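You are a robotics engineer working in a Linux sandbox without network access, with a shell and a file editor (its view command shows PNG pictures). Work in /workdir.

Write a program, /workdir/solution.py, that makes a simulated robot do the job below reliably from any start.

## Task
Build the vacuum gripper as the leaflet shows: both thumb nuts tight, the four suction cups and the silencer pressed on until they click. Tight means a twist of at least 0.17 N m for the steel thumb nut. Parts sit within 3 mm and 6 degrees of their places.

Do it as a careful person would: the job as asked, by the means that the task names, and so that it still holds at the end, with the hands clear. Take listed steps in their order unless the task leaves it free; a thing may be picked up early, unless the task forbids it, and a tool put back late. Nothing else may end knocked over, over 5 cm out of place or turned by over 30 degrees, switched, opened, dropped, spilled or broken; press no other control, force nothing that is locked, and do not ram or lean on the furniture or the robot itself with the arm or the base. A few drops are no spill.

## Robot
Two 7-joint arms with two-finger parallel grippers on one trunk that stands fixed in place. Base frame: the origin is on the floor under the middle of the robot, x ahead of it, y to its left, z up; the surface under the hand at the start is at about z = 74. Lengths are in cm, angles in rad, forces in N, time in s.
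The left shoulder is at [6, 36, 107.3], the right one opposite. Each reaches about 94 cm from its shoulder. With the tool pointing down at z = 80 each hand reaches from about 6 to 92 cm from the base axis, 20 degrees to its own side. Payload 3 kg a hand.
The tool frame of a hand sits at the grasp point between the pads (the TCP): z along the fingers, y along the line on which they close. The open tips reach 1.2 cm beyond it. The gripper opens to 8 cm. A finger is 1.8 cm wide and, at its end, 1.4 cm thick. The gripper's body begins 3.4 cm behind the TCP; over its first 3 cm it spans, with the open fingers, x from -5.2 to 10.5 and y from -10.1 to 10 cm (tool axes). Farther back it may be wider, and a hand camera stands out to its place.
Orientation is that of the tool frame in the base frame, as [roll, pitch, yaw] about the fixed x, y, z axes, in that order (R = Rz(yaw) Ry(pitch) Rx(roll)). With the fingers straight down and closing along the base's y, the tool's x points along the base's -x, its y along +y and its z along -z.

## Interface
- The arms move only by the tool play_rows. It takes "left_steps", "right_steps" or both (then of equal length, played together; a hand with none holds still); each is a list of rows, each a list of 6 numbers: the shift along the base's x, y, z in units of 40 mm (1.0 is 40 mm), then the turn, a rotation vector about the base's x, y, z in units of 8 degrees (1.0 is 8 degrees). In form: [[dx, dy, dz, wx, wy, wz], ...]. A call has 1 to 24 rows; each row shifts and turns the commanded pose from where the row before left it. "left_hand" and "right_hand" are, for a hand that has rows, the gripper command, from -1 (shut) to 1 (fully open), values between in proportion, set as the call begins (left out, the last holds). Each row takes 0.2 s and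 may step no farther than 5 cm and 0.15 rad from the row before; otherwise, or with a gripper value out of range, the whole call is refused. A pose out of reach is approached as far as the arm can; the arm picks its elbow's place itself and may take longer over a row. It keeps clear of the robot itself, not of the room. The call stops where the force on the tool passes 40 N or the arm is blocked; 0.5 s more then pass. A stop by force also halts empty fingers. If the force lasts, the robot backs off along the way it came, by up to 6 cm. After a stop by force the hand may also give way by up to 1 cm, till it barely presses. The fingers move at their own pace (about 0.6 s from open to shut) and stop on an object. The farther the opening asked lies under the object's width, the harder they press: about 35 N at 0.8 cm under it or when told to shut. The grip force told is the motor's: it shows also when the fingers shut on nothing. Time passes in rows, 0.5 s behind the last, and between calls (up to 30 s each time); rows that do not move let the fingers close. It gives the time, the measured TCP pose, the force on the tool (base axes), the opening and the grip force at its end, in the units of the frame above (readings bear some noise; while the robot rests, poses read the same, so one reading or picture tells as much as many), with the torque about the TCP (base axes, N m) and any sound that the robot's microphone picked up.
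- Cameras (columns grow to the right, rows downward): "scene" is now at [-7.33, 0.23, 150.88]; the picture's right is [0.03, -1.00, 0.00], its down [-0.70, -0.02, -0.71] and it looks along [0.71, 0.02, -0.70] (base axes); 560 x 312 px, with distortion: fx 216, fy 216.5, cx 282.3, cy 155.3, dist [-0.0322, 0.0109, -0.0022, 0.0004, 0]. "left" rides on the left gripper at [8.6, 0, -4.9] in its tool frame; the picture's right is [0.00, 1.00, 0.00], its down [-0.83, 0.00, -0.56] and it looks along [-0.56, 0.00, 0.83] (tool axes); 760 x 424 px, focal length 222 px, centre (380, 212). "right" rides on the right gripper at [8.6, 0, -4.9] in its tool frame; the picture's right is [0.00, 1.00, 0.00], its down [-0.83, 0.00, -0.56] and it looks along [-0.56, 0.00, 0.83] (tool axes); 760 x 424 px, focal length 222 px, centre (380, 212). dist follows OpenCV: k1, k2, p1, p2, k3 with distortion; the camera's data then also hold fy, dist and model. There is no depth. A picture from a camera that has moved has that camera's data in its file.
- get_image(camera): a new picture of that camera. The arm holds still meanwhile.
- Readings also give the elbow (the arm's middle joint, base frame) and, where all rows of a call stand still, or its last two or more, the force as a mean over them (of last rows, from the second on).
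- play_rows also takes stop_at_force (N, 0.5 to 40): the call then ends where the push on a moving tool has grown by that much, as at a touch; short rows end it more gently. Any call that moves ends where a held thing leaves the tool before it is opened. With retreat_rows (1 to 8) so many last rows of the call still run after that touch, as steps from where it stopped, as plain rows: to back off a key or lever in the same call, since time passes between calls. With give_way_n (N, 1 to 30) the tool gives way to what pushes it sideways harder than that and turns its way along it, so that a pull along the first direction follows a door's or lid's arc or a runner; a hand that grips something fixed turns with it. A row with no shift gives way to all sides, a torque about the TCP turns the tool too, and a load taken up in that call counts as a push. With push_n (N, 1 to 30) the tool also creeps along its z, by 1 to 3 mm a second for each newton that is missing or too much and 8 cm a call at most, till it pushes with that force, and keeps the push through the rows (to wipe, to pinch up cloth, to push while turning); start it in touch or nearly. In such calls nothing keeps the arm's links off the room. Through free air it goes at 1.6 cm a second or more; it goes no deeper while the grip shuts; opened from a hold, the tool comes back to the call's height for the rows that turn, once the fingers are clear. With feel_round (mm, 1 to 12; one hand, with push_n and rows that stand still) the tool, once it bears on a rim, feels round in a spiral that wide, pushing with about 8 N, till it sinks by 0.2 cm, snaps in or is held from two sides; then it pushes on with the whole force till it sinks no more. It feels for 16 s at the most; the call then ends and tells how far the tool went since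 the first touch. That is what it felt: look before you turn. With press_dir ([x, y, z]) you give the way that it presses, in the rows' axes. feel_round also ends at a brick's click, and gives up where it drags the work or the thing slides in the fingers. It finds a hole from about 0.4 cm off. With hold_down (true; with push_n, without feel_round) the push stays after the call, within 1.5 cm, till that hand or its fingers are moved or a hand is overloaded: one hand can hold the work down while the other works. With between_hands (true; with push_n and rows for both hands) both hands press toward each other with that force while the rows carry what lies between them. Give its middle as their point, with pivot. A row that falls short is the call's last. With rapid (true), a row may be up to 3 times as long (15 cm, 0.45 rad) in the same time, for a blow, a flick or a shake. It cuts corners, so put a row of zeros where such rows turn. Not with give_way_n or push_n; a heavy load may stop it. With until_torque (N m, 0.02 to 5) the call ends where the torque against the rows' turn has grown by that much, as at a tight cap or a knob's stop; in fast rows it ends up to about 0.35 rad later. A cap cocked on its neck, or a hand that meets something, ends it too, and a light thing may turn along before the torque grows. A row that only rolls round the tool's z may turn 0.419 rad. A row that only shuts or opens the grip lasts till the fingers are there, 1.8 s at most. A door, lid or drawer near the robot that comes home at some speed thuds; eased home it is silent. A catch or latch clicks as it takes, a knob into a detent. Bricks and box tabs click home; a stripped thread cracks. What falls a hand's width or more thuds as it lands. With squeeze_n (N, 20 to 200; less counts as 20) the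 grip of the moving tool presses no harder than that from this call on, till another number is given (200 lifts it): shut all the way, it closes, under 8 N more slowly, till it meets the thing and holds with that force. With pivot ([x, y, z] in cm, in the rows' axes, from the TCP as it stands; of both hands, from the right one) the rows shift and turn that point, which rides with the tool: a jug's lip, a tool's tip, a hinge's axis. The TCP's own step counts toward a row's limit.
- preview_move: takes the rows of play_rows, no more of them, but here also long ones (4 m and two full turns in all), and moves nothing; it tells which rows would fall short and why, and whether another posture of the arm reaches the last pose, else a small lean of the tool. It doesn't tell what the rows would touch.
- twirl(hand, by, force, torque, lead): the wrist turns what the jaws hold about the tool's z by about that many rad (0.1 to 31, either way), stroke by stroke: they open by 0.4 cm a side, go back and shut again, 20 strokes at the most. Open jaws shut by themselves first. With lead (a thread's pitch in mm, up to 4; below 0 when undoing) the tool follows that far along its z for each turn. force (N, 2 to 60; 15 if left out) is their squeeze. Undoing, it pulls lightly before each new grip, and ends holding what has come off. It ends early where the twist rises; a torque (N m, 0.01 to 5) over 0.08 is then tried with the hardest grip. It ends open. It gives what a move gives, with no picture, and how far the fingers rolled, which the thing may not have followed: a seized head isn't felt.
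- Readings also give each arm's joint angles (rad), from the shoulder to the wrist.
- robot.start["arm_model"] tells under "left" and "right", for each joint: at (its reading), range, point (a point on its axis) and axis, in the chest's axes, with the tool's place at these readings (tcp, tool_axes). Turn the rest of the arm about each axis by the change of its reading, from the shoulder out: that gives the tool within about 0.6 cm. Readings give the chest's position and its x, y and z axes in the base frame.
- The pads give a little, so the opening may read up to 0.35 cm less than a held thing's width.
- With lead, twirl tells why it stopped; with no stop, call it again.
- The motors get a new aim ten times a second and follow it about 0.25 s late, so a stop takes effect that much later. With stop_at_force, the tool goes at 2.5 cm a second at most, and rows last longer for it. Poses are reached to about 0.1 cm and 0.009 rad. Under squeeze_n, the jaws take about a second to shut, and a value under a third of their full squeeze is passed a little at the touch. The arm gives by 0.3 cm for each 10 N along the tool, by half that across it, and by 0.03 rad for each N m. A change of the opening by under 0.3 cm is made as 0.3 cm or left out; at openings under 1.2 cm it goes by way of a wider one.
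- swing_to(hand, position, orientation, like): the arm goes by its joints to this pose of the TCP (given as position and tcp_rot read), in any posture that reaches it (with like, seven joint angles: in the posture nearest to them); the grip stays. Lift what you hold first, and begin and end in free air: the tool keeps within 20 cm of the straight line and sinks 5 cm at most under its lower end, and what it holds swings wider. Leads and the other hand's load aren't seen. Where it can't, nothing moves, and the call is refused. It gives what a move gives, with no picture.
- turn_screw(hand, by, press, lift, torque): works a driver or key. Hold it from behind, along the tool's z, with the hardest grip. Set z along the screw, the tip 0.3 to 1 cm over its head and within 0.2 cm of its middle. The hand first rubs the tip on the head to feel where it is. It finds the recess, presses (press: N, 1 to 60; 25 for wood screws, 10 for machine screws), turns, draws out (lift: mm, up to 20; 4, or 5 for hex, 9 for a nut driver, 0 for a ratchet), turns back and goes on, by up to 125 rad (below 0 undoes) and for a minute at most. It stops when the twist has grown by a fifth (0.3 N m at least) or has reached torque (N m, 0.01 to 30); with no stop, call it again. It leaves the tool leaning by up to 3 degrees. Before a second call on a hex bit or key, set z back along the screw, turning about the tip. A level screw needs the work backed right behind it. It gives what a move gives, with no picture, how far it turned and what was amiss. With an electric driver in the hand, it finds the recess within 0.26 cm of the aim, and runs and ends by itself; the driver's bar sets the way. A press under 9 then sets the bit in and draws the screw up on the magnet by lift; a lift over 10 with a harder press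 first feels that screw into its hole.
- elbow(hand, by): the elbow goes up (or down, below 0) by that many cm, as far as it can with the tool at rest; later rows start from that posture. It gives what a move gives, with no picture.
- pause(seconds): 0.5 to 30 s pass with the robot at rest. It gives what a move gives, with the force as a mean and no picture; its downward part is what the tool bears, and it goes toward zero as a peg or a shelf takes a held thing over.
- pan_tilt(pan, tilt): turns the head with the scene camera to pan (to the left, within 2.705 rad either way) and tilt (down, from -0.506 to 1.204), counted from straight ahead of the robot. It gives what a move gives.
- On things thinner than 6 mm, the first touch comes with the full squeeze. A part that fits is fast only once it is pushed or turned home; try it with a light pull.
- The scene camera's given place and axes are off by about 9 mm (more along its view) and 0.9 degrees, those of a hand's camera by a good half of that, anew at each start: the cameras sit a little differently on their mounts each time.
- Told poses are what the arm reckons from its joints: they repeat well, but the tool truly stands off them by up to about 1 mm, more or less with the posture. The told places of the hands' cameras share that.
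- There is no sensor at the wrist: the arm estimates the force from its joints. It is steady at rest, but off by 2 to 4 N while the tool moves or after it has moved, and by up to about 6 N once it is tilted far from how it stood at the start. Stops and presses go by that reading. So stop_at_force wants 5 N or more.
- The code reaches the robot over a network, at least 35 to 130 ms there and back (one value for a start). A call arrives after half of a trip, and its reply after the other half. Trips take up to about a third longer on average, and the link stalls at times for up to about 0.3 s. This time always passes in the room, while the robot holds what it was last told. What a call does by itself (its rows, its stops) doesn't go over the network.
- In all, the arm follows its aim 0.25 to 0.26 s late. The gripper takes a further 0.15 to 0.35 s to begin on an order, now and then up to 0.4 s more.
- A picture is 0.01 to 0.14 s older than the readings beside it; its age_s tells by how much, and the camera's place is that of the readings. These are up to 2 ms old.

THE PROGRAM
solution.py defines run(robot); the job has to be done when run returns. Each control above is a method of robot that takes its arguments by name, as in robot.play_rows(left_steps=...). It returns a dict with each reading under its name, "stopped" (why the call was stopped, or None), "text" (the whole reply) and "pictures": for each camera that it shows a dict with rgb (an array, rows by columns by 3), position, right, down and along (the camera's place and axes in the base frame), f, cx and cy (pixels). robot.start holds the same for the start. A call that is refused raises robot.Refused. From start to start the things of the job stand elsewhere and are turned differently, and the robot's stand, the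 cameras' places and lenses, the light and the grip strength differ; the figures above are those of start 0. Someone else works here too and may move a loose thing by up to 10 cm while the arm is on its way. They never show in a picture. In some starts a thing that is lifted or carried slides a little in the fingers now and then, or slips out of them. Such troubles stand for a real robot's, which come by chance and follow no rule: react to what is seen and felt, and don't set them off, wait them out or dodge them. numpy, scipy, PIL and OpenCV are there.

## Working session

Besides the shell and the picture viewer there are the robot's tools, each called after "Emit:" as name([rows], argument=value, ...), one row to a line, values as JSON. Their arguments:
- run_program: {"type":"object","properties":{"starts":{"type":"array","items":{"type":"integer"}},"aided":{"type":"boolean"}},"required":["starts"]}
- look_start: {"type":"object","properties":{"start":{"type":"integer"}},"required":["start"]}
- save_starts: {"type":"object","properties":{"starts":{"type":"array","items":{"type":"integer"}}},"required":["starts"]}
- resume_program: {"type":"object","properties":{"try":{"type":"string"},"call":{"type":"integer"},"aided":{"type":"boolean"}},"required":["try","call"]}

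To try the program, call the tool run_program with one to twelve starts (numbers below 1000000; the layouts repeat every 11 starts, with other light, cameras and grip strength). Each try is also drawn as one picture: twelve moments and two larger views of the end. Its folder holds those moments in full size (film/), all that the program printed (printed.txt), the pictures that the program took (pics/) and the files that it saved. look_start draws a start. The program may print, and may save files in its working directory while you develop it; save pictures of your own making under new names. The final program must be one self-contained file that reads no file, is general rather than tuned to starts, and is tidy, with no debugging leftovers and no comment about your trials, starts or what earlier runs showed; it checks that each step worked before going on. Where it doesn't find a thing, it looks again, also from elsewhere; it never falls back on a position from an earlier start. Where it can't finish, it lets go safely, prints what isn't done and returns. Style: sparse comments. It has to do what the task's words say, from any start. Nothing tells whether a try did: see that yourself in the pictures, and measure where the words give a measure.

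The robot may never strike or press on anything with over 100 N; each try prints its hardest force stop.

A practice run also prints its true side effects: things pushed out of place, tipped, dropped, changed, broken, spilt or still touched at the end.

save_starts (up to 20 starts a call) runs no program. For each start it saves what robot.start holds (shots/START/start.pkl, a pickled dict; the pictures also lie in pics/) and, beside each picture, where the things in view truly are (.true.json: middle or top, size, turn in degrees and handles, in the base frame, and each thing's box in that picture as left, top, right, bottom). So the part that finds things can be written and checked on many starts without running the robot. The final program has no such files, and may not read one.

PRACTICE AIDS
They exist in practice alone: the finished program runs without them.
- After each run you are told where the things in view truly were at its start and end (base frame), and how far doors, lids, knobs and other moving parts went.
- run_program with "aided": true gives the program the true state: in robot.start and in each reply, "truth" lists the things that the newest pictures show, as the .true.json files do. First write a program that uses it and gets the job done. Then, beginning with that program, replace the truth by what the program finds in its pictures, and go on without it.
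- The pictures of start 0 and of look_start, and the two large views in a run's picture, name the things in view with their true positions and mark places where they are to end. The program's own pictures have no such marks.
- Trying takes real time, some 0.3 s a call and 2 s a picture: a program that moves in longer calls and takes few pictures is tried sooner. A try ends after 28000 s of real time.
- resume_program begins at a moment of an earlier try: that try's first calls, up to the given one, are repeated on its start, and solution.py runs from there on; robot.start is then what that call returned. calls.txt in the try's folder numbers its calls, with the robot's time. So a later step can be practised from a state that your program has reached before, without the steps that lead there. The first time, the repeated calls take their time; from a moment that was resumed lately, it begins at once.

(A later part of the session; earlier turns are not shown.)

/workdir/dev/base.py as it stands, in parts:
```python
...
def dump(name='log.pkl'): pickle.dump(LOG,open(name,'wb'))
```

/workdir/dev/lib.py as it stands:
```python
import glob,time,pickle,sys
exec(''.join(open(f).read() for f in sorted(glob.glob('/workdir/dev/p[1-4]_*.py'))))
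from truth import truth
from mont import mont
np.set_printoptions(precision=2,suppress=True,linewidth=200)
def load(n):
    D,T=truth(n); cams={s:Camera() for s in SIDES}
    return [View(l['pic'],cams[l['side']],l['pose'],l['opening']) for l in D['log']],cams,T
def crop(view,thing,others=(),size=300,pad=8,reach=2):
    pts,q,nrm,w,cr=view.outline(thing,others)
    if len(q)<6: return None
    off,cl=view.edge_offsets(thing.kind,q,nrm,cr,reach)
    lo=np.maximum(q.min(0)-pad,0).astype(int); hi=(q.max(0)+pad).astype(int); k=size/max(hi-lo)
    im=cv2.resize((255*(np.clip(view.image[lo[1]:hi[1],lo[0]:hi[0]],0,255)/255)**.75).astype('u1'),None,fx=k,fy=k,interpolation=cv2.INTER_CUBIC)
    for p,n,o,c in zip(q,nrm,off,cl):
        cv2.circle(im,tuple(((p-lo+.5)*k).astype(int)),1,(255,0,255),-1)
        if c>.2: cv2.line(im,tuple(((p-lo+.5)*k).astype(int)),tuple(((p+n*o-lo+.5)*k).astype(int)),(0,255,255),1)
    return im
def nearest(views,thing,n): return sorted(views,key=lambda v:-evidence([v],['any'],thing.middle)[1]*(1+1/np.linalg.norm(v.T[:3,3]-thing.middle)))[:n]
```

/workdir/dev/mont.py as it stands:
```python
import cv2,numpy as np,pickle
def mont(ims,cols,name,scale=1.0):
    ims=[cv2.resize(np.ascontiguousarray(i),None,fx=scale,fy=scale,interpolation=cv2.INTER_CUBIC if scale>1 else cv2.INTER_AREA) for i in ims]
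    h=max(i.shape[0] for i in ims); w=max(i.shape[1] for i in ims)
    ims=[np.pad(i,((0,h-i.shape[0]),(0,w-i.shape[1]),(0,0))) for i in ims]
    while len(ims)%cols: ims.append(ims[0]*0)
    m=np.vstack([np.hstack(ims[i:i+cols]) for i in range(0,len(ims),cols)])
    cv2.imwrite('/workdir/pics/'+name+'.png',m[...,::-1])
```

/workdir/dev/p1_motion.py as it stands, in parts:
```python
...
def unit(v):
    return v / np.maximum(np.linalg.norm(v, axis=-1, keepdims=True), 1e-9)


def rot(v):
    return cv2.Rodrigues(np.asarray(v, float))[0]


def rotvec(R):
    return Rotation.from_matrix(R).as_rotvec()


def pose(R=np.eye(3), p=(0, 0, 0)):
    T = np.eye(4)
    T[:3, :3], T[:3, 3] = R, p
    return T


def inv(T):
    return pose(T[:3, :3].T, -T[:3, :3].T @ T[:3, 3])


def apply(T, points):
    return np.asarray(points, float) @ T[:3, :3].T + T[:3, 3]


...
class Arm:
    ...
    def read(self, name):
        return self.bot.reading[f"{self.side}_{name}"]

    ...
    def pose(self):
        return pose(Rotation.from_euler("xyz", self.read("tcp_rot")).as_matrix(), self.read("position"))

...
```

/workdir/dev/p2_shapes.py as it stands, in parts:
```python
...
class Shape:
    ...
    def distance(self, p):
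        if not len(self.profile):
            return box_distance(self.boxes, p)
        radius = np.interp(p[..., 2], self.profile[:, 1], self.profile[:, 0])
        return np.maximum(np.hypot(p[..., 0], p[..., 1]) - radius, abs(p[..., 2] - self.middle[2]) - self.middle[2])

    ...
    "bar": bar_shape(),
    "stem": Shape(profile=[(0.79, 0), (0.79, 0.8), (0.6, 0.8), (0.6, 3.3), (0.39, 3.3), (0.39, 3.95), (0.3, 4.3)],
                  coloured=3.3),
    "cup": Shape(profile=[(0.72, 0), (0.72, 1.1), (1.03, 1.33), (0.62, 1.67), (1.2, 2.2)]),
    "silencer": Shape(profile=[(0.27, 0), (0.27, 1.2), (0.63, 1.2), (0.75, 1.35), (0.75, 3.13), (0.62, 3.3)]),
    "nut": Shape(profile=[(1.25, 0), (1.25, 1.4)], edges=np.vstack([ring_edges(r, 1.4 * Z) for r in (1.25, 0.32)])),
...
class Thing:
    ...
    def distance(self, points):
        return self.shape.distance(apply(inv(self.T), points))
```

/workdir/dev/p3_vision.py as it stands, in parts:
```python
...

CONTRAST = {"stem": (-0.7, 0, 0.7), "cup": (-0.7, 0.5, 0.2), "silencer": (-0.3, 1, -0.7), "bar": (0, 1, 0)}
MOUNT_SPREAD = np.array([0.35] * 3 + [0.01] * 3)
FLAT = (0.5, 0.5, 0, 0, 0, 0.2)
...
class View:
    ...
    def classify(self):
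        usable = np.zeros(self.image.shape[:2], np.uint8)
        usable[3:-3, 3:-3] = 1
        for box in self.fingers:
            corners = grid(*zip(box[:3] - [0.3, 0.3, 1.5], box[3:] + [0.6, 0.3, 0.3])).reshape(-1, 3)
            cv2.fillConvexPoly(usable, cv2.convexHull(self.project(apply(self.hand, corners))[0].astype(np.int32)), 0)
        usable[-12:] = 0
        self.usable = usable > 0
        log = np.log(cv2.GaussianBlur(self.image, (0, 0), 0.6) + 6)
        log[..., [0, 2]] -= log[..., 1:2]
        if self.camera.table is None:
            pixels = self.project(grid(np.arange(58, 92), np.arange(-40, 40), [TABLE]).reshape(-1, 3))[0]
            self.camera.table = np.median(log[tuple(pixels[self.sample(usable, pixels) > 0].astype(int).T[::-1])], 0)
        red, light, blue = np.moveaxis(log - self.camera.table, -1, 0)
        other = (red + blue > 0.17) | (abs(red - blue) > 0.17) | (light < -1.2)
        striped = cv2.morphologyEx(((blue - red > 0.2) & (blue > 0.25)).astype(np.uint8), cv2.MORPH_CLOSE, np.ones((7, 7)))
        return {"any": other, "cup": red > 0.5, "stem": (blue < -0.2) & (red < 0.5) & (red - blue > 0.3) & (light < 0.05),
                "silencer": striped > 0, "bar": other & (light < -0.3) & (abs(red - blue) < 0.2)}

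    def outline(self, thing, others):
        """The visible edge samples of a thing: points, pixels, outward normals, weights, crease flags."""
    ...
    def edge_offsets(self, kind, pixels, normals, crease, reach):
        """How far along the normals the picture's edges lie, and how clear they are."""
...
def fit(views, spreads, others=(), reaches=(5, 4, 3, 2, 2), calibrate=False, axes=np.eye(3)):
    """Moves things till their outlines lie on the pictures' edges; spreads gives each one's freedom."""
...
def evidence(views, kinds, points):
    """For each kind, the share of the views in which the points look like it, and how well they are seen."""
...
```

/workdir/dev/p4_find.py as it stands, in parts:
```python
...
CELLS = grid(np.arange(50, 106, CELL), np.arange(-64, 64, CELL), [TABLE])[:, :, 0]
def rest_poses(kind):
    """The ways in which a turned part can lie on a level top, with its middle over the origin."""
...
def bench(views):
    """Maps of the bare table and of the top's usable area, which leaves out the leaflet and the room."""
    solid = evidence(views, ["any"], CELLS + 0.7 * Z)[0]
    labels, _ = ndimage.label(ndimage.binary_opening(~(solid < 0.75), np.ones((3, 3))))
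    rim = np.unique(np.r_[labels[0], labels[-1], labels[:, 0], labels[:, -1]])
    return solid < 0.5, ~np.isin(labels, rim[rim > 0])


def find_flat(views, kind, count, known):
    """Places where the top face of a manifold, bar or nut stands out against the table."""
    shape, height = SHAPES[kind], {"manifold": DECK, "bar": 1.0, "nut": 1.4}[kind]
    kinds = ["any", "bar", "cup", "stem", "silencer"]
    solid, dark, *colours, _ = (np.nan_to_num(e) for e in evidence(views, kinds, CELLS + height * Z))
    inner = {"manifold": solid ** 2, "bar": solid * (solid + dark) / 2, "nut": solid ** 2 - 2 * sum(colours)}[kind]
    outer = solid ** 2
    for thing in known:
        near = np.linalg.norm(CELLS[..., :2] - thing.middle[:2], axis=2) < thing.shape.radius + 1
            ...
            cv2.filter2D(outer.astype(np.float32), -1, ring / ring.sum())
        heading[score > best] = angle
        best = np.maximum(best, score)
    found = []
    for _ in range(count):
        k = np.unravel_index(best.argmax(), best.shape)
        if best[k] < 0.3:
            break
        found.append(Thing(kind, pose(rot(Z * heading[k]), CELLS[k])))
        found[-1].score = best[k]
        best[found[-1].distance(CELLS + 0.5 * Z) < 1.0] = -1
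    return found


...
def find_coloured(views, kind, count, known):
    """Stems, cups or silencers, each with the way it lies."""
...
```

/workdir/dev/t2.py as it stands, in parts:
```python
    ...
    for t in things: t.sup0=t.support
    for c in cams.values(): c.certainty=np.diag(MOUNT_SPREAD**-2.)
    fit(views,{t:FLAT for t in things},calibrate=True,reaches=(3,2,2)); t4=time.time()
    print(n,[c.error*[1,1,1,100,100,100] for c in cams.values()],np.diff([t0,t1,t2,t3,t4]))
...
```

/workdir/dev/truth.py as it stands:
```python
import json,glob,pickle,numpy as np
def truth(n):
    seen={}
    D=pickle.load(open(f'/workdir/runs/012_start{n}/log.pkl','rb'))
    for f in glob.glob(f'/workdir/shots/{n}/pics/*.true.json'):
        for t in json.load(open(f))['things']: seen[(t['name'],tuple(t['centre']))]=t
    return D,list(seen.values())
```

View /workdir/pics/t3.png

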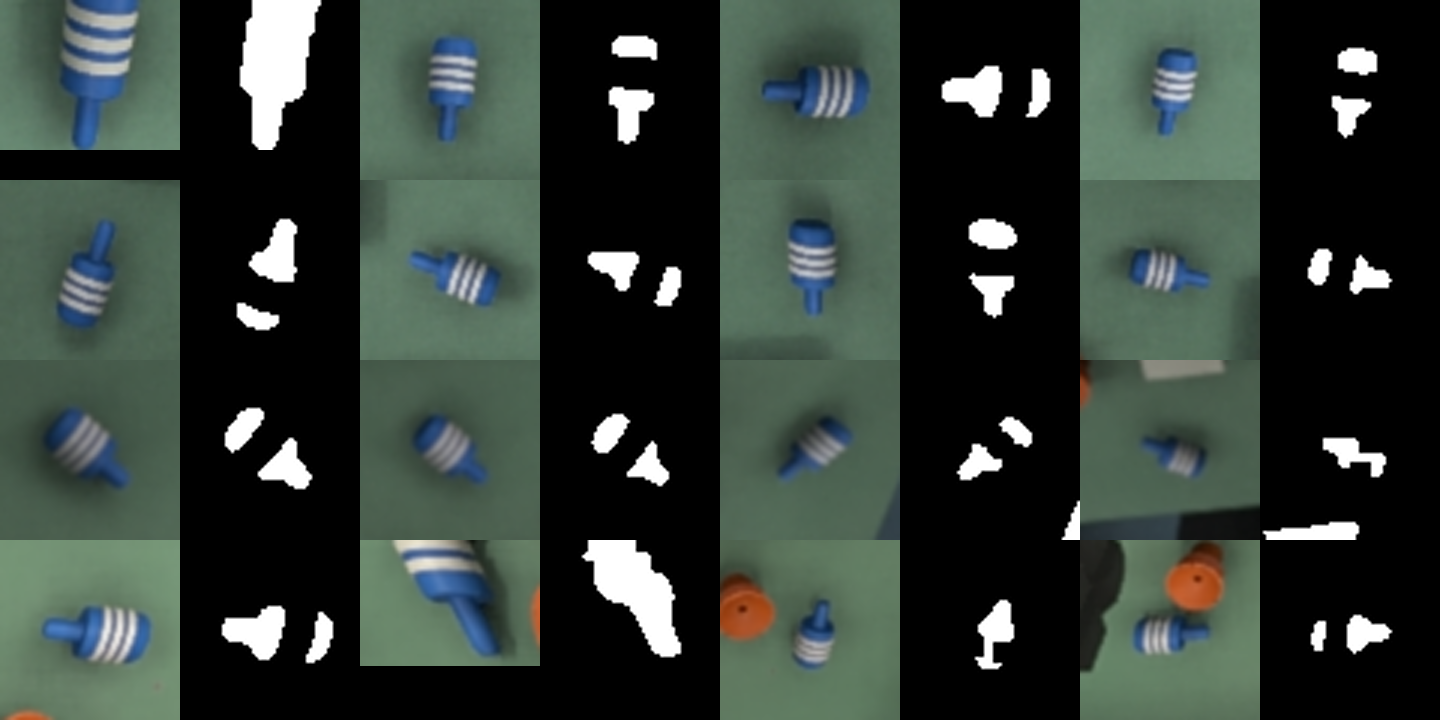

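```bash
cd /workdir/dev; python3 - <<'E'
s=open('p3_vision.py').read()
s=s.replace('''        striped = cv2.morphologyEx(((blue - red > 0.2) & (blue > 0.25)).astype(np.uint8), cv2.MORPH_CLOSE, np.ones((7, 7)))
''','''        striped = cv2.dilate(((blue - red > 0.2) & (blue > 0.25)).astype(np.uint8), np.ones((13, 13))) > 0
''').replace('"silencer": striped > 0,','"silencer": striped & (blue > 0.1),')
s=s.replace('''CONTRAST = {"stem": (-0.7, 0, 0.7), "cup": (-0.7, 0.5, 0.2), "silencer": (-0.3, 1, -0.7), "bar": (0, 1, 0)}''','''CONTRAST = {"stem": (-0.65, 0.35, 0.55), "cup": (-0.7, 0.5, 0.2), "silencer": (-0.6, 1.4, -0.8), "bar": (0, 1, 0)}''')
open('p3_vision.py','w').write(s)
s=open('p4_find.py').read()
s=s.replace('''        found.append(Thing(kind, pose(rot(Z * heading[k]), CELLS[k])))
        found[-1].score = best[k]
        best[found[-1].distance(CELLS + 0.5 * Z) < 1.0] = -1
''','''        thing = Thing(kind, pose(rot(Z * heading[k]), CELLS[k]))
        thing.score = best[k]
        best[thing.distance(CELLS + 0.5 * Z) < 1.0] = -1
        refit(views, thing, known + found, 0.5 * (kind != "nut"))
        found.append(thing)
''')
s=s.replace('''def find_flat(''','''def refit(views, thing, others, slack):
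    """Fits a resting thing, also from starts to either side, and keeps the best match."""
    tries = [Thing(thing.kind, thing.T @ pose(p=slack * d)) for d in (0 * X, X, -X, Y, -Y)[:5 if slack else 1]]
    for other in tries:
        fit(views, {other: FLAT}, [t for t in others if t is not thing], reaches=(5, 4, 3, 2))
        if other.support > 0.88:
            break
    best = max(tries, key=lambda t: t.support)
    thing.T, thing.support = best.T, best.support


def find_flat(''')
open('p4_find.py','w').write(s)
s=open('t2.py').read()
s=s.replace("    for c in cams.values():\n        c.certainty=np.diag(MOUNT_SPREAD**-2.); e=","    for c in []:\n        c.certainty=np.diag(MOUNT_SPREAD**-2.); e=")
open('t2.py','w').write(s)
E
(python3 t2.py 0 1 2 3 4 5 > o1.txt &  python3 t2.py 6 7 8 9 10 > o2.txt; wait); cat o1.txt o2.txt | sed 's/ -\?0.00 s/ s/g; s/ 0.05 s/ s/g; s/array//g'
```

```text
0 [([ 0.27, -0.12, -0.26, -0.16,  1.09, -0.12]), ([ 0.2 ,  0.02, -0.19,  0.18,  0.53,  0.42])] [8.37 1.47 7.37 1.84]
  manifold(1/1): [0.01 -0.14 -0.00 y0.1 s0.96/0.96]
  stem(4/4): [0.09 -0.03 s0.78/0.95] [0.12 -0.05 s0.78/0.81] [0.12 -0.07 s0.77/0.91] [0.01 -0.06 s0.75/0.83]
  bar(2/2): [0.04 -0.05 -0.00 y-0.3 s0.83/0.97] [0.03 -0.11 -0.00 y0.4 s0.83/0.93]
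  nut(2/2): [0.08 -0.06 s1.00/0.92] [-0.01 -0.08 s1.00/0.98]
  cup(4/4): [-0.02 -0.12 s0.76/0.92] [0.01 -0.07 s0.76/0.94] [0.05 -0.05 s0.75/0.92] [-0.05 -0.07 s0.75/0.90]
  silencer(1/1): [0.01 -0.06 0.05 t90/90 y179.6 s0.77/0.92]
  margins [('ste', 0.82), ('ste', 0.88), ('ste', 0.72), ('ste', 1.65), ('cup', 0.56), ('cup', 0.57), ('cup', 0.62), ('cup', 0.58), ('sil', 0.57)]
1 [([ 0.07, -0.23,  0.39, -0.13,  0.43,  0.88]), ([ 0.25,  0.1 ,  0.36, -0.65, -0.61,  0.64])] [8.3  1.07 7.75 1.62]
  manifold(1/1): [-0.04 -0.01 -0.00 y-0.1 s0.93/0.92]
  stem(4/4): [-0.03 -0.10 s0.74/0.86] [-0.01 -0.04 s0.73/0.92] [0.00 -0.09 s0.67/0.85] [0.09 -0.14 s0.80/0.52]
  bar(2/2): [0.10 0.00 0.00 y-0.6 s0.79/0.97] [0.02 0.08 0.00 y-0.3 s0.54/0.97]
  nut(2/2): [0.08 0.01 s0.96/0.98] [-0.09 -0.01 s0.69/0.93]
  cup(4/4): [-0.04 0.01 s0.76/0.94] [-0.05 -0.06 s0.77/0.94] [-0.05 -0.06 s0.77/0.94] [-0.03 -0.01 s0.74/0.95]
  silencer(1/1): [0.07 -0.06 0.05 t90/90 y180.0 s0.80/0.89]
  margins [('ste', 0.83), ('ste', 0.61), ('ste', 0.7), ('ste', 0.34), ('cup', 0.61), ('cup', 0.53), ('cup', 0.59), ('cup', 0.62), ('sil', 0.61)]
2 [([ 0.55,  0.06,  0.6 , -0.15, -0.43,  0.36]), ([-0.31,  0.22,  0.2 ,  0.27,  0.36,  0.27])] [8.18 1.37 8.08 1.72]
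  manifold(1/1): [0.02 0.03 -0.00 y-0.0 s0.94/0.89]
  stem(4/4): [-0.01 -0.01 s0.78/0.80] [0.03 -0.00 s0.79/0.78] [-0.00 -0.00 s0.68/0.90] [-0.01 -0.01 s0.77/0.64]
  bar(2/2): [-0.08 -0.06 0.00 y0.1 s0.85/0.95] [-0.02 0.06 0.00 y-0.3 s0.80/0.86]
  nut(2/2): [0.07 0.04 s0.99/0.96] [-0.04 0.18 s0.95/0.86]
  cup(4/4): [0.06 -0.00 s0.79/0.96] [0.06 -0.00 s0.79/0.96] [0.02 s0.78/0.95] [0.02 s0.78/0.95]
  silencer(1/1): [-0.14 0.04 0.05 t90/90 y169.4 s0.77/0.46]
  margins [('ste', 0.86), ('ste', 1.63), ('ste', 0.72), ('ste', 0.54), ('cup', 0.38), ('cup', 0.35), ('cup', 0.38), ('cup', 0.32), ('sil', 0.02)]
3 [([ 0.29, -0.24,  0.31,  0.49,  0.61,  1.17]), ([ 0.2 ,  0.05,  0.53,  0.53, -0.29, -0.21])] [9.81 1.78 7.86 2.19]
  manifold(1/1): [-0.08 0.11 0.00 y0.2 s0.96/0.96]
  stem(4/4): [-0.06 -0.04 s0.77/0.84] [0.01 0.16 s0.78/0.89] [0.01 -0.00 s0.72/0.93] [-0.09 0.06 s0.68/0.92]
  bar(2/2): [0.01 0.06 0.00 y0.5 s0.92/0.83] [-0.07 0.01 0.00 y-0.2 s0.88/0.96]
  nut(2/2): [-0.06 0.10 s0.99/0.98] [0.01 0.24 s0.81/0.60]
  cup(4/4): [-0.09 0.12 s0.77/0.94] [0.01 0.20 s0.77/0.92] [-0.04 0.11 s0.77/0.93] [-0.06 0.10 s0.69/0.94]
  silencer(1/1): [-0.05 0.17 0.05 t90/90 y179.4 s0.81/0.85]
  margins [('ste', 0.9), ('ste', 0.92), ('ste', 0.82), ('ste', 0.81), ('cup', 0.51), ('cup', 0.57), ('cup', 0.62), ('cup', 0.56), ('sil', 0.48)]
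4 [([ 0.06,  0.16,  0.56, -0.33,  0.57, -1.14]), ([-0.3 ,  0.13,  0.38,  0.01, -0.24,  0.14])] [9.34 1.55 7.2  1.96]
  manifold(1/1): [0.10 0.03 -0.00 y0.0 s0.96/0.85]
  stem(4/4): [0.18 0.08 s0.79/0.94] [0.12 0.02 s0.76/0.79] [0.01 0.00 s0.75/0.83] [0.04 0.10 s0.67/0.92]
  bar(2/2): [-0.10 0.11 0.00 y-0.2 s0.86/0.96] [0.12 0.10 -0.00 y0.6 s0.73/0.91]
  nut(2/2): [0.10 0.01 s0.99/0.98] [0.13 0.04 s0.96/0.95]
  cup(4/4): [0.14 -0.08 s0.77/0.94] [0.12 0.00 s0.76/0.92] [0.05 0.01 s0.77/0.96] [0.15 -0.08 s0.77/0.96]
  silencer(1/1): [0.10 0.08 0.05 t90/90 y180.1 s0.79/0.87]
  margins [('ste', 1.71), ('ste', 1.7), ('ste', 1.63), ('ste', 0.74), ('cup', 0.32), ('cup', 0.66), ('cup', 0.7), ('cup', 0.43), ('sil', 0.24)]
5 [([ 0.15,  0.33,  0.44,  0.01, -0.59,  0.25]), ([ 0.01,  0.36,  0.35, -0.16,  0.45,  0.58])] [ 8.    1.66 11.63  1.53]
  manifold(1/1): [0.02 0.10 -0.00 y-0.1 s0.98/0.97]
  stem(4/4): [0.18 0.05 s0.80/0.95] [0.01 0.12 s0.76/0.91] [0.06 0.11 s0.69/0.94] [0.03 0.10 s0.73/0.88]
  bar(2/2): [0.01 0.12 0.00 y-0.2 s0.88/0.98] [-0.04 0.13 0.00 y-0.1 s0.72/0.92]
  nut(2/2): [-0.03 0.10 s0.98/0.92] [0.02 0.24 s0.84/0.78]
  cup(4/4): [0.14 0.06 s0.79/0.96] [0.14 0.06 s0.78/0.96] [0.08 0.10 s0.77/0.85] [-0.03 0.04 s0.75/0.96]
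  silencer(1/1): [-0.01 0.03 0.05 t90/90 y179.8 s0.77/0.84]
  margins [('ste', 0.74), ('ste', 1.69), ('ste', 0.66), ('ste', 0.9), ('cup', 0.34), ('cup', 0.37), ('cup', 0.61), ('cup', 0.65), ('sil', 0.29)]
6 [([ 0.05,  0.3 , -0.51, -0.79,  0.68,  1.13]), ([ 0.07, -0.21, -0.13,  0.36,  0.39, -0.68])] [8.08 1.54 9.12 1.87]
  manifold(1/1): [-0.09 -0.16 -0.00 y-0.1 s0.96/0.95]
  stem(4/4): [-0.15 -0.12 s0.75/0.94] [-0.12 -0.17 s0.72/0.95] [-0.13 -0.06 s0.79/0.91] [-0.13 -0.21 s0.70/0.82]
  bar(2/2): [-0.10 -0.16 0.00 y-0.1 s0.88/0.93] [-0.05 -0.16 0.00 y-0.2 s0.85/0.98]
  nut(2/2): [0.01 -0.04 s0.99/0.96] [-0.03 -0.06 s0.97/0.91]
  cup(4/4): [-0.03 -0.01 0.06 t78/78 s0.82/0.95] [-0.03 -0.09 s0.77/0.79] [-0.03 -0.04 s0.76/0.96] [-0.02 -0.04 s0.75/0.96]
  silencer(1/1): [-0.08 -0.12 0.05 t90/90 y180.9 s0.80/0.94]
  margins [('ste', 0.91), ('ste', 0.93), ('ste', 0.69), ('ste', 0.73), ('cup', 0.57), ('cup', 0.64), ('cup', 0.35), ('cup', 0.23), ('sil', 0.59)]
7 [([-0.07, -0.26,  0.23,  1.07,  0.34, -0.32]), ([-0.07,  0.13, -0.79,  0.87,  0.44, -0.95])] [8.09 1.34 6.24 1.85]
  manifold(1/1): [-0.05 -0.14 -0.00 y0.3 s0.93/0.92]
  stem(4/4): [-0.08 -0.12 s0.78/0.86] [-0.11 -0.13 s0.78/0.86] [-0.06 -0.16 s0.79/0.81] [-0.06 -0.23 s0.77/0.72]
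  bar(2/2): [-0.04 -0.10 0.00 y-0.2 s0.91/0.97] [-0.13 -0.08 -0.00 y-0.1 s0.81/0.90]
  nut(2/2): [-0.02 -0.18 s1.00/0.94] [0.11 -0.02 s0.96/0.83]
  cup(4/4): [0.08 -0.17 s0.75/0.95] [0.05 -0.12 s0.75/0.92] [-0.01 -0.00 0.00 t180/180 s0.76/0.85] [-0.05 -0.14 s0.76/0.84]
  silencer(0/1):
  margins [('ste', 1.67), ('ste', 1.63), ('ste', 1.61), ('ste', 0.78), ('cup', 0.58), ('cup', 0.5), ('cup', 0.4), ('cup', 0.49)]
8 [([ 0.18,  0.18, -0.83,  0.18,  0.26,  0.29]), ([-0.39, -0.27, -0.03,  0.17, -0.17,  0.62])] [8.4  1.28 7.71 1.69]
  manifold(1/1): [-0.01 -0.11 -0.00 y0.1 s0.97/0.92]
  stem(4/4): [0.03 -0.08 s0.76/0.90] [0.01 -0.07 s0.77/0.86] [-0.01 -0.03 s0.70/0.93] [-0.03 -0.11 s0.70/0.85]
  bar(2/2): [-0.04 0.02 0.00 y-0.4 s0.91/0.97] [-0.01 -0.01 -0.00 y0.9 s0.70/0.83]
  nut(2/2): [-0.05 -0.09 s0.99/0.97] [-0.08 -0.08 s0.84/0.98]
  cup(4/4): [-0.07 -0.05 -0.04 t78/78 s0.81/0.90] [-0.07 -0.03 -0.04 t78/78 s0.81/0.90] [-0.07 -0.02 s0.76/0.93] [-0.08 -0.03 s0.75/0.93]
  silencer(1/1): [0.01 -0.03 0.05 t90/90 y178.4 s0.77/0.80]
  margins [('ste', 0.72), ('ste', 1.69), ('ste', 0.81), ('ste', 0.8), ('cup', 0.69), ('cup', 0.64), ('cup', 0.53), ('cup', 0.46), ('sil', 0.52)]
9 [([-0.32,  0.38, -0.15,  0.73,  0.05,  0.19]), ([-0.01,  0.37, -1.47,  0.62, -0.35,  0.66])] [8.28 1.75 8.67 1.96]
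  manifold(1/1): [-0.06 -0.01 -0.00 y0.1 s0.94/0.93]
  stem(4/4): [-0.10 0.05 s0.75/0.94] [-0.08 0.11 s0.77/0.87] [-0.05 -0.06 s0.76/0.87] [-0.02 0.02 s0.72/0.89]
  bar(2/2): [-0.11 0.08 0.00 y0.2 s0.88/0.90] [-0.12 0.08 0.00 y-0.0 s0.87/0.98]
  nut(2/2): [-0.14 -0.02 s0.98/0.98] [-0.13 s0.98/0.98]
  cup(4/4): [-0.05 s0.77/0.96] [-0.07 0.03 s0.77/0.97] [-0.06 0.03 s0.74/0.97] [-0.05 s0.74/0.96]
  silencer(0/1):
  margins [('ste', 0.98), ('ste', 0.87), ('ste', 0.75), ('ste', 0.77), ('cup', 0.57), ('cup', 0.49), ('cup', 0.35), ('cup', 0.47)]
10 [([-0.54,  0.57, -0.17, -0.1 ,  0.47,  0.35]), ([-0.18, -0.25, -0.29, -0.83,  0.44, -0.15])] [8.21 1.19 7.27 1.75]
  manifold(1/1): [0.12 -0.04 -0.00 y0.1 s0.93/0.95]
  stem(4/4): [0.05 0.02 s0.77/0.81] [0.03 0.13 s0.72/0.71] [0.09 0.04 s0.68/0.85] [0.06 0.00 s0.78/0.77]
  bar(2/2): [0.06 0.10 -0.00 y0.4 s0.84/0.93] [0.04 0.03 -0.00 y0.1 s0.75/0.94]
  nut(2/2): [0.08 0.09 s0.83/0.74] [0.10 -0.05 s0.78/0.85]
  cup(4/4): [0.10 0.04 s0.77/0.91] [0.09 -0.02 s0.74/0.88] [0.11 0.03 s0.74/0.86] [0.09 -0.03 s0.76/0.81]
  silencer(1/1): [0.03 -0.02 0.05 t90/90 y179.5 s0.76/0.86]
  margins [('ste', 0.73), ('ste', 0.82), ('ste', 0.82), ('ste', 0.74), ('cup', 0.44), ('cup', 0.37), ('cup', 0.47), ('cup', 0.4), ('sil', 0.5)]
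```

```bash
cd /workdir/dev; cat > t3.py <<'E'
from lib import *
ims=[]
for n,kind in ((2,'silencer'),(7,'silencer'),(9,'silencer')):
    views,cams,T=load(n); E,th=pickle.load(open(f'fit{n}.pkl','rb'))
    for c,e in zip(cams.values(),E): c.error=e
    b=[b for b in T if 'cartr' in b['name']][0]; t=Thing(kind,pose(rot(Z*np.radians(b['yaw']-90)),[*b['centre'][:2],74])@rest_poses(kind)[2])
    fit(views,{t:FLAT}); print(n,b['centre'],t.support, evidence(views,[kind],t.middle))
    ims+=[crop(v,t,size=200) for v in nearest(views,t,6)]
    cells = np.stack([CELLS + h * Z for h in (0.8, 1.7, 2.6)])
    heat = ndimage.uniform_filter(np.nan_to_num(evidence(views, [kind], cells)[0]), (1, 2, 2)) * bench(views)[1]
    for _ in range(6):
        k=np.unravel_index(heat.argmax(),heat.shape); print(cells[k],heat[k]); heat[np.linalg.norm((cells-cells[k])[...,:2],axis=-1)<1.5]=0
    f=find_coloured(views,kind,1,[])
    for o in f: print([(round(x.score,2),round(x.support,2),x.T[:3,2],x.middle) for x in o.options])
mont([i if i is not None else np.zeros((9,9,3),'u1') for i in ims],6,'t3')
E
python3 t3.py
```

```text
2 [64.0, 6.7, 74.7] 0.8558089728888504 [array(1., dtype=float32), np.float64(3.5960824537206064)]
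[63.6  5.6 74.8] 1.0
[64.   7.2 74.8] 1.0
[54.4 49.6 75.7] 1.0
[55.6 50.8 75.7] 1.0
[65.6 50.8 75.7] 1.0
[66.  49.2 76.6] 1.0
[(np.float64(0.68), np.float64(0.22), array([ 0.04,  0.  , -1.  ]), array([63.88,  6.6 , 75.69])), (np.float64(0.78), np.float64(0.23), array([ 0.06,  1.  , -0.01]), array([64.34,  6.96, 74.76])), (np.float64(0.73), np.float64(0.32), array([-0.03, -1.  ,  0.  ]), array([63.92,  6.89, 74.75])), (np.float64(0.7), np.float64(0.13), array([-1.  , -0.03, -0.  ]), array([64.75,  7.24, 74.75])), (np.float64(0.66), np.float64(0.15), array([1.  , 0.04, 0.  ]), array([63.48,  7.25, 74.76]))]
7 [59.7, -10.1, 74.7] 0.8422978228752733 [array(1., dtype=float32), np.float64(2.229309358642405)]
[54.4 54.8 74.8] 1.0
[55.2 56.4 74.8] 1.0
[55.2 58.  74.8] 1.0
[55.2 59.6 74.8] 1.0
[ 58.8 -10.8  74.8] 1.0
[60.  -9.6 74.8] 1.0
[(np.float64(0.68), np.float64(0.23), array([ 0.01,  0.01, -1.  ]), array([ 59.07, -11.07,  75.72])), (np.float64(0.78), np.float64(0.8), array([-0.6, -0.8,  0. ]), array([ 59.73, -10.3 ,  74.75])), (np.float64(0.76), np.float64(0.36), array([ 0.8 ,  0.6 , -0.03]), array([ 59.65, -10.28,  74.73])), (np.float64(0.72), np.float64(0.11), array([ 0.7 , -0.72,  0.02]), array([ 58.56, -10.53,  74.83])), (np.float64(0.72), np.float64(0.12), array([-0.66,  0.75,  0.01]), array([ 59.38, -11.42,  74.84]))]
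9 [81.0, -52.6, 74.7] 0.0 [array(1., dtype=float32), np.float64(0.9852233873714497)]
[ 79.6 -52.   74.8] 1.0
[ 81.2 -52.8  74.8] 1.0
[ 80.  -50.4  75.7] 1.0
[ 54.4 -40.4  75.7] 0.8081056
[ 54.4 -31.6  76.6] 0.77605265
[ 54.4 -33.2  76.6] 0.77568406
```

View /workdir/pics/t3.png

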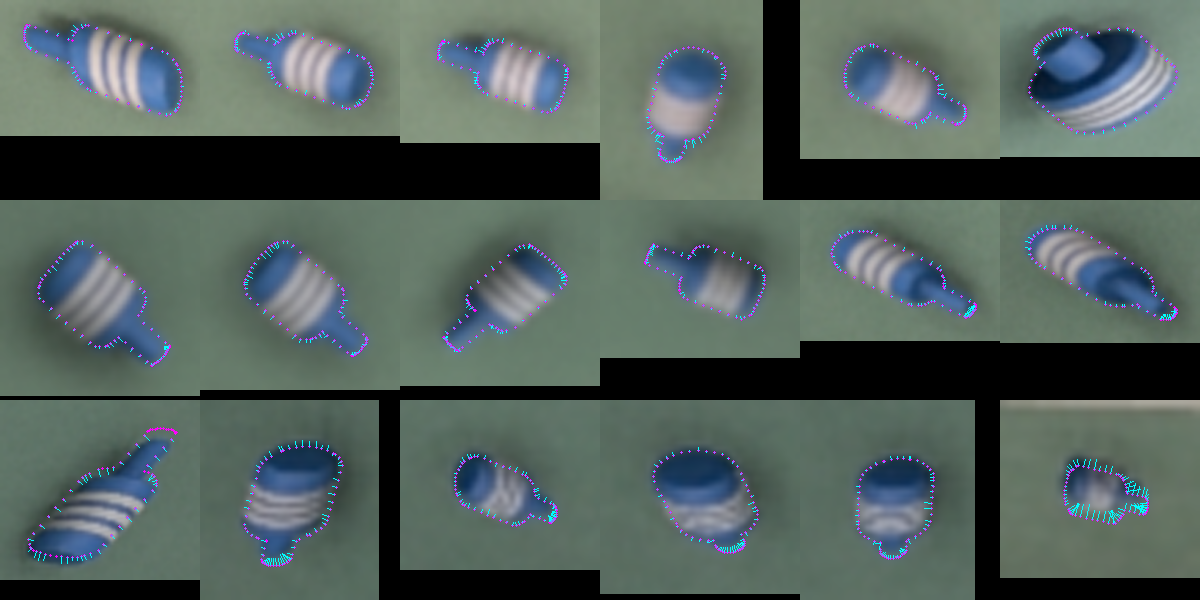

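```bash
cd /workdir/dev; cat > t5.py <<'E'
from lib import *
rays={k:[] for k in ('stem','cup','silencer')}
for n in range(11):
    views,cams,T=load(n); E,th=pickle.load(open(f'fit{n}.pkl','rb'))
    for c,e in zip(cams.values(),E): c.error=e
    things=[Thing(*a) for a in th]
    for c in cams.values():
        vs=[v for v in views if v.camera is c]
        tt=[Thing(t.kind,t.T) for t in things]
        fit(vs,{t:FLAT for t in tt},calibrate=True,reaches=(2,2,2))
        for t in tt:
            if t.kind not in rays or t.support<.75: continue
            near=[v for v in vs if np.linalg.norm(v.T[:3,3]-t.middle)<26 and evidence([v],['any'],t.middle)[1]>0]
            if len(near)<3: continue
            for v in near:
                p,q,nr,w,cr=v.outline(t,tt)
                if len(p)<6: continue
                o,cl=v.edge_offsets(t.kind,q,nr,cr,2); m=cl*w>np.random.rand(len(w))*.5
                px=(q+nr*o[:,None])[m]; d=unit(np.c_[(px-v.centre)/v.f,np.ones(len(px))]@v.T[:3,:3].T); e=v.T[:3,3]
                P=e+d*((p[m]-e)*d).sum(1)[:,None]
                rays[t.kind].append(np.c_[apply(inv(t.T),P),d@t.T[:3,:3],np.full(len(P),np.linalg.norm(e-t.middle)/v.f)])
pickle.dump(rays,open('rays.pkl','wb'))
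E
python3 t5.py; cat > t6.py <<'E'
from lib import *
rays=pickle.load(open('rays.pkl','rb'))
def sd(poly,q):
    a=poly[:-1]; b=poly[1:]; ab=b-a; d=q[...,None,:]-a; t=np.clip((d*ab).sum(-1)/(ab**2).sum(-1),0,1); dist=np.linalg.norm(d-t[...,None]*ab,axis=-1).min(-1)
    inside=(q[...,0]<np.interp(q[...,1],poly[1:-1,1]+np.arange(len(poly)-2)*1e-6,poly[1:-1,0]))&(q[...,1]>0)&(q[...,1]<poly[-1,1])
    return np.where(inside,-dist,dist)
M={'stem':(lambda x:[(x[0],0),(x[1],x[2]),(x[1],x[3]),(x[4],x[3]),(x[4],x[5]),(.39,x[5]),(.39,3.95),(.3,4.3)],[.7,.8,.1,.8,.6,3.4]),
'cup':(lambda x:[(x[0],0),(x[1],.1),(x[1],x[2]),(x[3],x[4]),(x[5],x[6]),(x[7],x[8])],[.65,.72,1.1,1.03,1.33,.62,1.67,1.2,2.2]),
'silencer':(lambda x:[(x[0],x[7]),(x[0],x[1]),(x[2],x[1]),(x[3],x[1]+.15),(x[3],x[4]),(x[5],x[6])],[.27,1.2,.63,.75,3.13,.62,3.3,0.01])}
for k,(f,x0) in M.items():
    r=np.vstack(rays[k]); r=r[np.random.permutation(len(r))[:2500]]
    P=r[:,None,:3]+r[:,None,3:6]*np.arange(-.6,.61,.04)[:,None]; q=np.stack([np.hypot(P[...,0],P[...,1]),P[...,2]],-1)
    def res(x):
        p=np.array(f(x)); p=np.vstack([[0,p[0,1]],p,[0,p[-1,1]]]); return np.r_[sd(p,q).min(1)/r[:,6]-x[-1],(x[:-1]-x0)*5]
    s=least_squares(res,x0+[0],loss='cauchy',f_scale=.5,diff_step=1e-3,max_nfev=15); print(k,len(np.vstack(rays[k])),np.round(f(s.x),3).tolist(),s.x[-1],np.median(abs(s.fun)),np.median(abs(res(np.array(x0+[0])))))
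E
python3 t6.py
```

```text
stem 2247 [[-1.69, 0.0], [0.857, 0.091], [0.857, 0.857], [0.647, 0.857], [0.647, 3.39], [0.39, 3.39], [0.39, 3.95], [0.3, 4.3]] -0.5126883775562014 0.1966142005885737 0.229537374334041
cup 1871 [[0.834, 0.0], [0.658, 0.1], [0.658, 1.84], [1.265, 1.275], [-2.291, 1.686], [1.455, 2.213]] -0.10012253207958763 0.04263934581840359 0.17663507186408953
silencer 306 [[0.313, 0.025], [0.313, 1.183], [0.68, 1.183], [0.773, 1.333], [0.773, 3.05], [0.631, 3.327]] -0.1795528970060668 0.16595074605628563 0.21276293622490375
```

```bash
cd /workdir/dev; python3 - <<'E'
s=open('p2_shapes.py').read()
s=s.replace('''[(0.79, 0), (0.79, 0.8), (0.6, 0.8), (0.6, 3.3), (0.39, 3.3), (0.39, 3.95), (0.3, 4.3)],
                  coloured=3.3),''','''[(0.68, 0), (0.79, 0.13), (0.79, 0.85), (0.6, 0.85), (0.6, 3.38), (0.39, 3.38), (0.39, 3.95),
                           (0.3, 4.3)], coloured=3.4),''')
s=s.replace("[(0.27, 0), (0.27, 1.2), (0.63, 1.2), (0.75, 1.35), (0.75, 3.13), (0.62, 3.3)]","[(0.28, 0), (0.28, 1.2), (0.64, 1.2), (0.75, 1.35), (0.75, 3.1), (0.62, 3.3)]")
s=s.replace("[(0.72, 0), (0.72, 1.1),","[(0.66, 0), (0.74, 0.1), (0.74, 1.1),")
open('p2_shapes.py','w').write(s)
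E
cat > t7.py <<'E'
from lib import *
sift=cv2.SIFT_create(contrastThreshold=.02); ims=[]
for n in (0,1,3,5,7,8):
    views,cams,T=load(n); E,th=pickle.load(open(f'fit{n}.pkl','rb'))
    for c,e in zip(cams.values(),E): c.error=e
    F=[sift.detectAndCompute(cv2.cvtColor(v.image.astype('u1'),cv2.COLOR_RGB2GRAY),v.usable.astype('u1')) for v in views]; P=[]
    for i,j in itertools.combinations(range(12),2):
        a,b=views[i],views[j]
        for m,m2 in cv2.BFMatcher().knnMatch(F[i][1],F[j][1],k=2):
            if m.distance>.75*m2.distance: continue
            d=[unit(v.T[:3,:3]@np.r_[(np.array(p)-v.centre)/v.f,1]) for v,p in ((a,F[i][0][m.queryIdx].pt),(b,F[j][0][m.trainIdx].pt))]
            s=np.linalg.lstsq(np.c_[d[0],-d[1]],b.T[:3,3]-a.T[:3,3],rcond=None)[0]; p,q=a.T[:3,3]+d[0]*s[0],b.T[:3,3]+d[1]*s[1]
            if np.linalg.norm(p-q)<.25 and d[0]@d[1]<.97 and 88<p[0]<125 and p[2]>75: P.append((p+q)/2)
    P=np.array(P); best=None
    for _ in range(2000):
        a,b,c=P[np.random.choice(len(P),3,False)]; nn=unit(np.cross(b-a,c-a)); k=abs((P-a)@nn)<.3
        if best is None or k.sum()>best.sum(): best=k
    Q=P[best]; nn=np.linalg.svd(Q-Q.mean(0))[2][2]; nn*=-np.sign(nn[0])
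    print(n,len(P),len(Q),'lean',np.degrees(np.arcsin(nn[2])),'yaw',np.degrees(np.arctan2(-nn[1],-nn[0])),Q.min(0),Q.max(0),'foot at y=0',(Q.mean(0)@nn-74*nn[2])/nn[0])
    if n in(7,1): ims+=[views[k].image.astype('u1') for k in (3,8,9)]
mont(ims,3,'t3',.85)
E
python3 t7.py
```

```text
0 189 189 lean 51.00047848296856 yaw 12.285600266188858 [ 92.09 -44.64  75.31] [122.51  40.71  99.55] foot at y=0 96.31292399456802
1 389 389 lean 34.47868667592839 yaw 10.507247566407305 [ 88.42 -36.4   75.18] [115.23  41.55 100.42] foot at y=0 95.63274652715545
3 168 168 lean 43.12169777616531 yaw 7.437849646490185 [ 90.04 -48.69  75.11] [115.01  37.84 100.42] foot at y=0 92.89953569627188
5 199 199 lean 42.89214786650833 yaw 7.087761987763641 [ 90.11 -67.28  75.46] [123.35  31.62 100.99] foot at y=0 94.05186779692339
7 408 408 lean 30.953461512585875 yaw -2.8750368746155717 [ 89.93 -29.48  75.14] [114.86  38.3   97.04] foot at y=0 90.35637735744405
8 399 399 lean 31.032325863956252 yaw 2.1858845310436763 [ 91.63 -45.87  75.01] [115.24  40.36 100.16] foot at y=0 93.4597490297863
```

View /workdir/pics/t3.png

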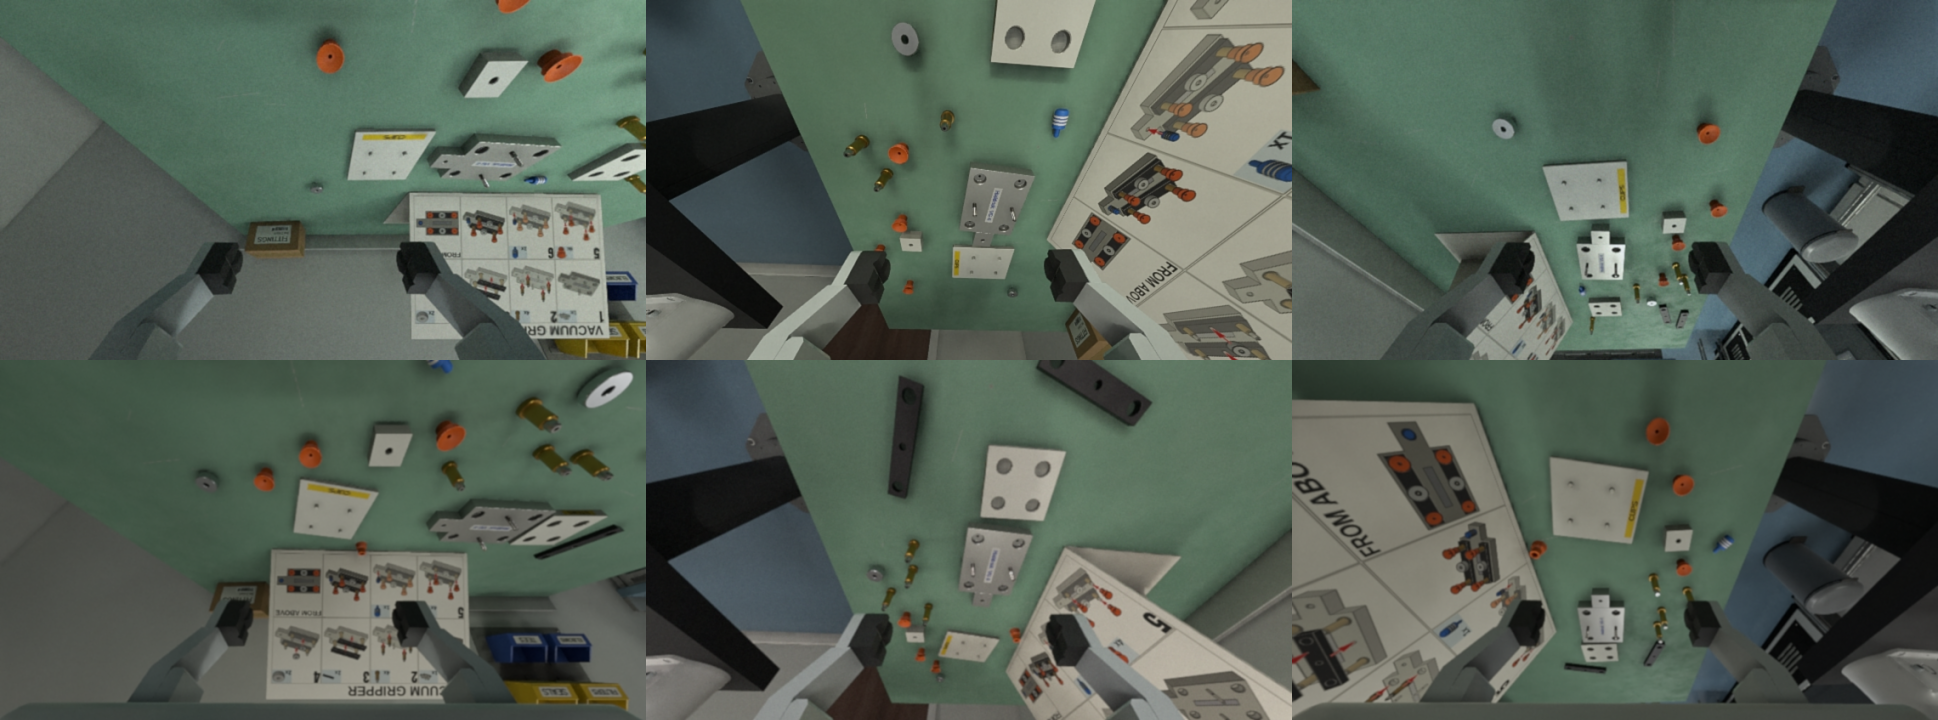

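```bash
cd /workdir/dev; sed -i 's/if best is None or k.sum()>best.sum(): best=k/if nn@nn>.9 and (best is None or k.sum()>best.sum()): best=k/' t7.py; python3 t7.py
```

```text
0 189 164 lean 30.47153762354953 yaw 10.545161490615454 [ 97.66 -39.07  75.6 ] [114.45  23.1   99.26] foot at y=0 99.73133131806958
1 389 345 lean 29.85846631888999 yaw -1.7476442153684857 [93.63  0.87 75.87] [107.81  41.55 100.42] foot at y=0 91.69004585604323
3 168 150 lean 30.14979946165184 yaw 7.897848624481676 [ 96.06 -28.09  77.11] [107.2   11.69  87.65] foot at y=0 95.2994973486466
5 199 170 lean 30.318747512695904 yaw 8.21557060568129 [ 97.28 -36.35  75.72] [111.94   1.96 100.82] foot at y=0 95.79449007490749
7 408 376 lean 29.39864697307055 yaw -2.0494015823629965 [ 89.93 -29.48  75.14] [102.39  29.53  97.04] foot at y=0 90.3905014389374
8 399 360 lean 29.430820181689587 yaw -0.06778106511003862 [ 93.45 -14.69  75.01] [103.85  27.44  92.77] foot at y=0 93.16177567913624
```

```bash
cd /workdir/runs; grep -l -i "fall\|short\|preview" */printed.txt; grep -h -i "short\|preview\|reach" 00[2-9]*/printed.txt 01*/printed.txt | cut -c1-420 | head -20; python3 - <<'E'
import pickle
s=pickle.load(open('/workdir/runs/012_start0/log.pkl','rb'))['start']
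print(s['arm_model']['left']['range'], s.keys())
E
```

```text
004_start0/printed.txt
{'stopped': None, 'text': 'right hand would fall short: row 1 (row 1: the arm is stretched; short by 12.0 cm and 0.0 rad; no clear posture reaches the last pose from here)', 'right hand would fall short': 'row 1 (row 1: the arm is stretched; short by 12.0 cm and 0.0 rad; no clear posture reaches the last pose from here)', 'truth': [{'name': 'gripper manifold', 'centre': [73.6, 6.5, 76.2], 'size': [16.0, 9.0, 4.4], 'y
{'stopped': None, 'text': 'every row is in reach', 'every row is in reach': '', 'truth': [{'name': 'gripper manifold', 'centre': [73.6, 6.5, 76.2], 'size': [16.0, 9.0, 4.4], 'yaw': -94.0, 'tilt': 0, 'foot_top_z': [74.0, 78.4]}, {'name': 'brass cup stem', 'centre': [58.1, 8.5, 76.1], 'size': [1.6, 1.6, 4.3], 'yaw': 74.0, 'tilt': 0, 'foot_top_z': [74.0, 78.3]}, {'name': 'brass cup stem', 'centre': [86.1, 2.6, 76.1], 's
[[-2.86234, 2.86234], [-1.72788, 1.72788], [-2.86234, 2.86234], [0.10472, 3.03687], [-2.86234, 2.86234], [-0.57596, 3.12414], [-3.64774, 2.07694]] dict_keys(['stopped', 'text', 'clock', 'left_position', 'left_tcp_rot', 'left_ft_force', 'left_ft_torque', 'left_opening', 'left_grip_force', 'left_joint angles', 'left_elbow', 'right_position', 'right_tcp_rot', 'right_ft_force', 'right_ft_torque', 'right_opening', 'right_grip_force', 'right_joint angles', 'right_elbow', 'chest position', 'chest axes', 'head pan, tilt', 'truth', 'arm_model'])
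```

```bash
cd /workdir/dev; cat > t8.py <<'E'
from lib import *
D,T=truth(0)
print(np.array([np.r_[l['pose'][:3,3]-l['goal'][:3,3],1000*rotvec(l['pose'][:3,:3]@l['goal'][:3,:3].T)] for l in D['log']]))
for r in ('005','011'):
    L=pickle.load(open(f'../runs/{r}_start0/log.pkl','rb'))
    for k,l in enumerate(L): print(r,k,{a:(b if a not in('pic','truth') else '') for a,b in l.items() if a!='o'} if len(l)<9 else l.keys())
E
python3 t8.py | cut -c1-260 | head -60; grep -n "def snap" -A8 base.py
```

```text
[[ -0.02  -0.07  -0.06   0.59   2.     0.59]
 [  0.     0.05  -0.02   0.41  -0.    -0.41]
 [  0.     0.     0.01  -0.38   0.    -2.75]
 [  0.06   0.     0.06   1.47   0.     4.21]
 [  0.02  -0.08  -0.03  -2.04  -0.45   2.59]
 [ -0.03   0.03  -0.02  -1.24   3.52  -4.59]
 [  0.09  -0.03  -0.03  -1.51   4.01  -7.12]
 [  0.08   0.03   0.02   1.52   2.     5.12]
 [ -0.03  -0.02  -0.08   4.61   5.92  -4.58]
 [  0.05   0.05   0.03  -4.95   0.93   4.59]
 [ -0.01  -0.1    0.     3.52   0.48 -10.06]
 [  0.06   0.04   0.03   0.54   0.93   5.65]]
005 0 {'tag': 'g', 'side': 'left', 'pic': ''}
005 1 {'tag': 'h', 'side': 'left', 'pic': ''}
005 2 {'tag': 'r', 'side': 'left', 'pic': ''}
005 3 {'tag': 'g', 'side': 'left', 'pic': ''}
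005 4 {'tag': 'h', 'side': 'left', 'pic': ''}
005 5 {'tag': 'r', 'side': 'left', 'pic': ''}
005 6 {'tag': 'g', 'side': 'left', 'pic': ''}
005 7 {'tag': 'h', 'side': 'left', 'pic': ''}
005 8 {'tag': 'r', 'side': 'left', 'pic': ''}
005 9 {'tag': 'g', 'side': 'left', 'pic': ''}
005 10 {'tag': 'h', 'side': 'left', 'pic': ''}
005 11 {'tag': 'i', 'side': 'left', 'pic': ''}
011 0 {'tag': 'g', 'side': 'left', 'pic': ''}
011 1 {'tag': 'h', 'side': 'left', 'pic': ''}
011 2 {'tag': 'i', 'side': 'left', 'pic': ''}
011 3 {'tag': 'p', 'side': 'left', 'pic': ''}
011 4 {'tag': 'r', 'side': 'left', 'pic': ''}
011 5 {'tag': 'g', 'side': 'left', 'pic': ''}
011 6 {'tag': 'h', 'side': 'left', 'pic': ''}
011 7 {'tag': 'i', 'side': 'left', 'pic': ''}
011 8 {'tag': 'p', 'side': 'left', 'pic': ''}
011 9 {'tag': 'r', 'side': 'left', 'pic': ''}
44:def snap(arm, tag):
45-    o=arm.look()
46-    LOG.append(dict(tag=tag, side=arm.side, pic=o['pictures'][arm.side], o={k:v for k,v in o.items() if k not in('pictures','text')}))
47-    return o
48-def dump(name='log.pkl'): pickle.dump(LOG,open(name,'wb'))
```

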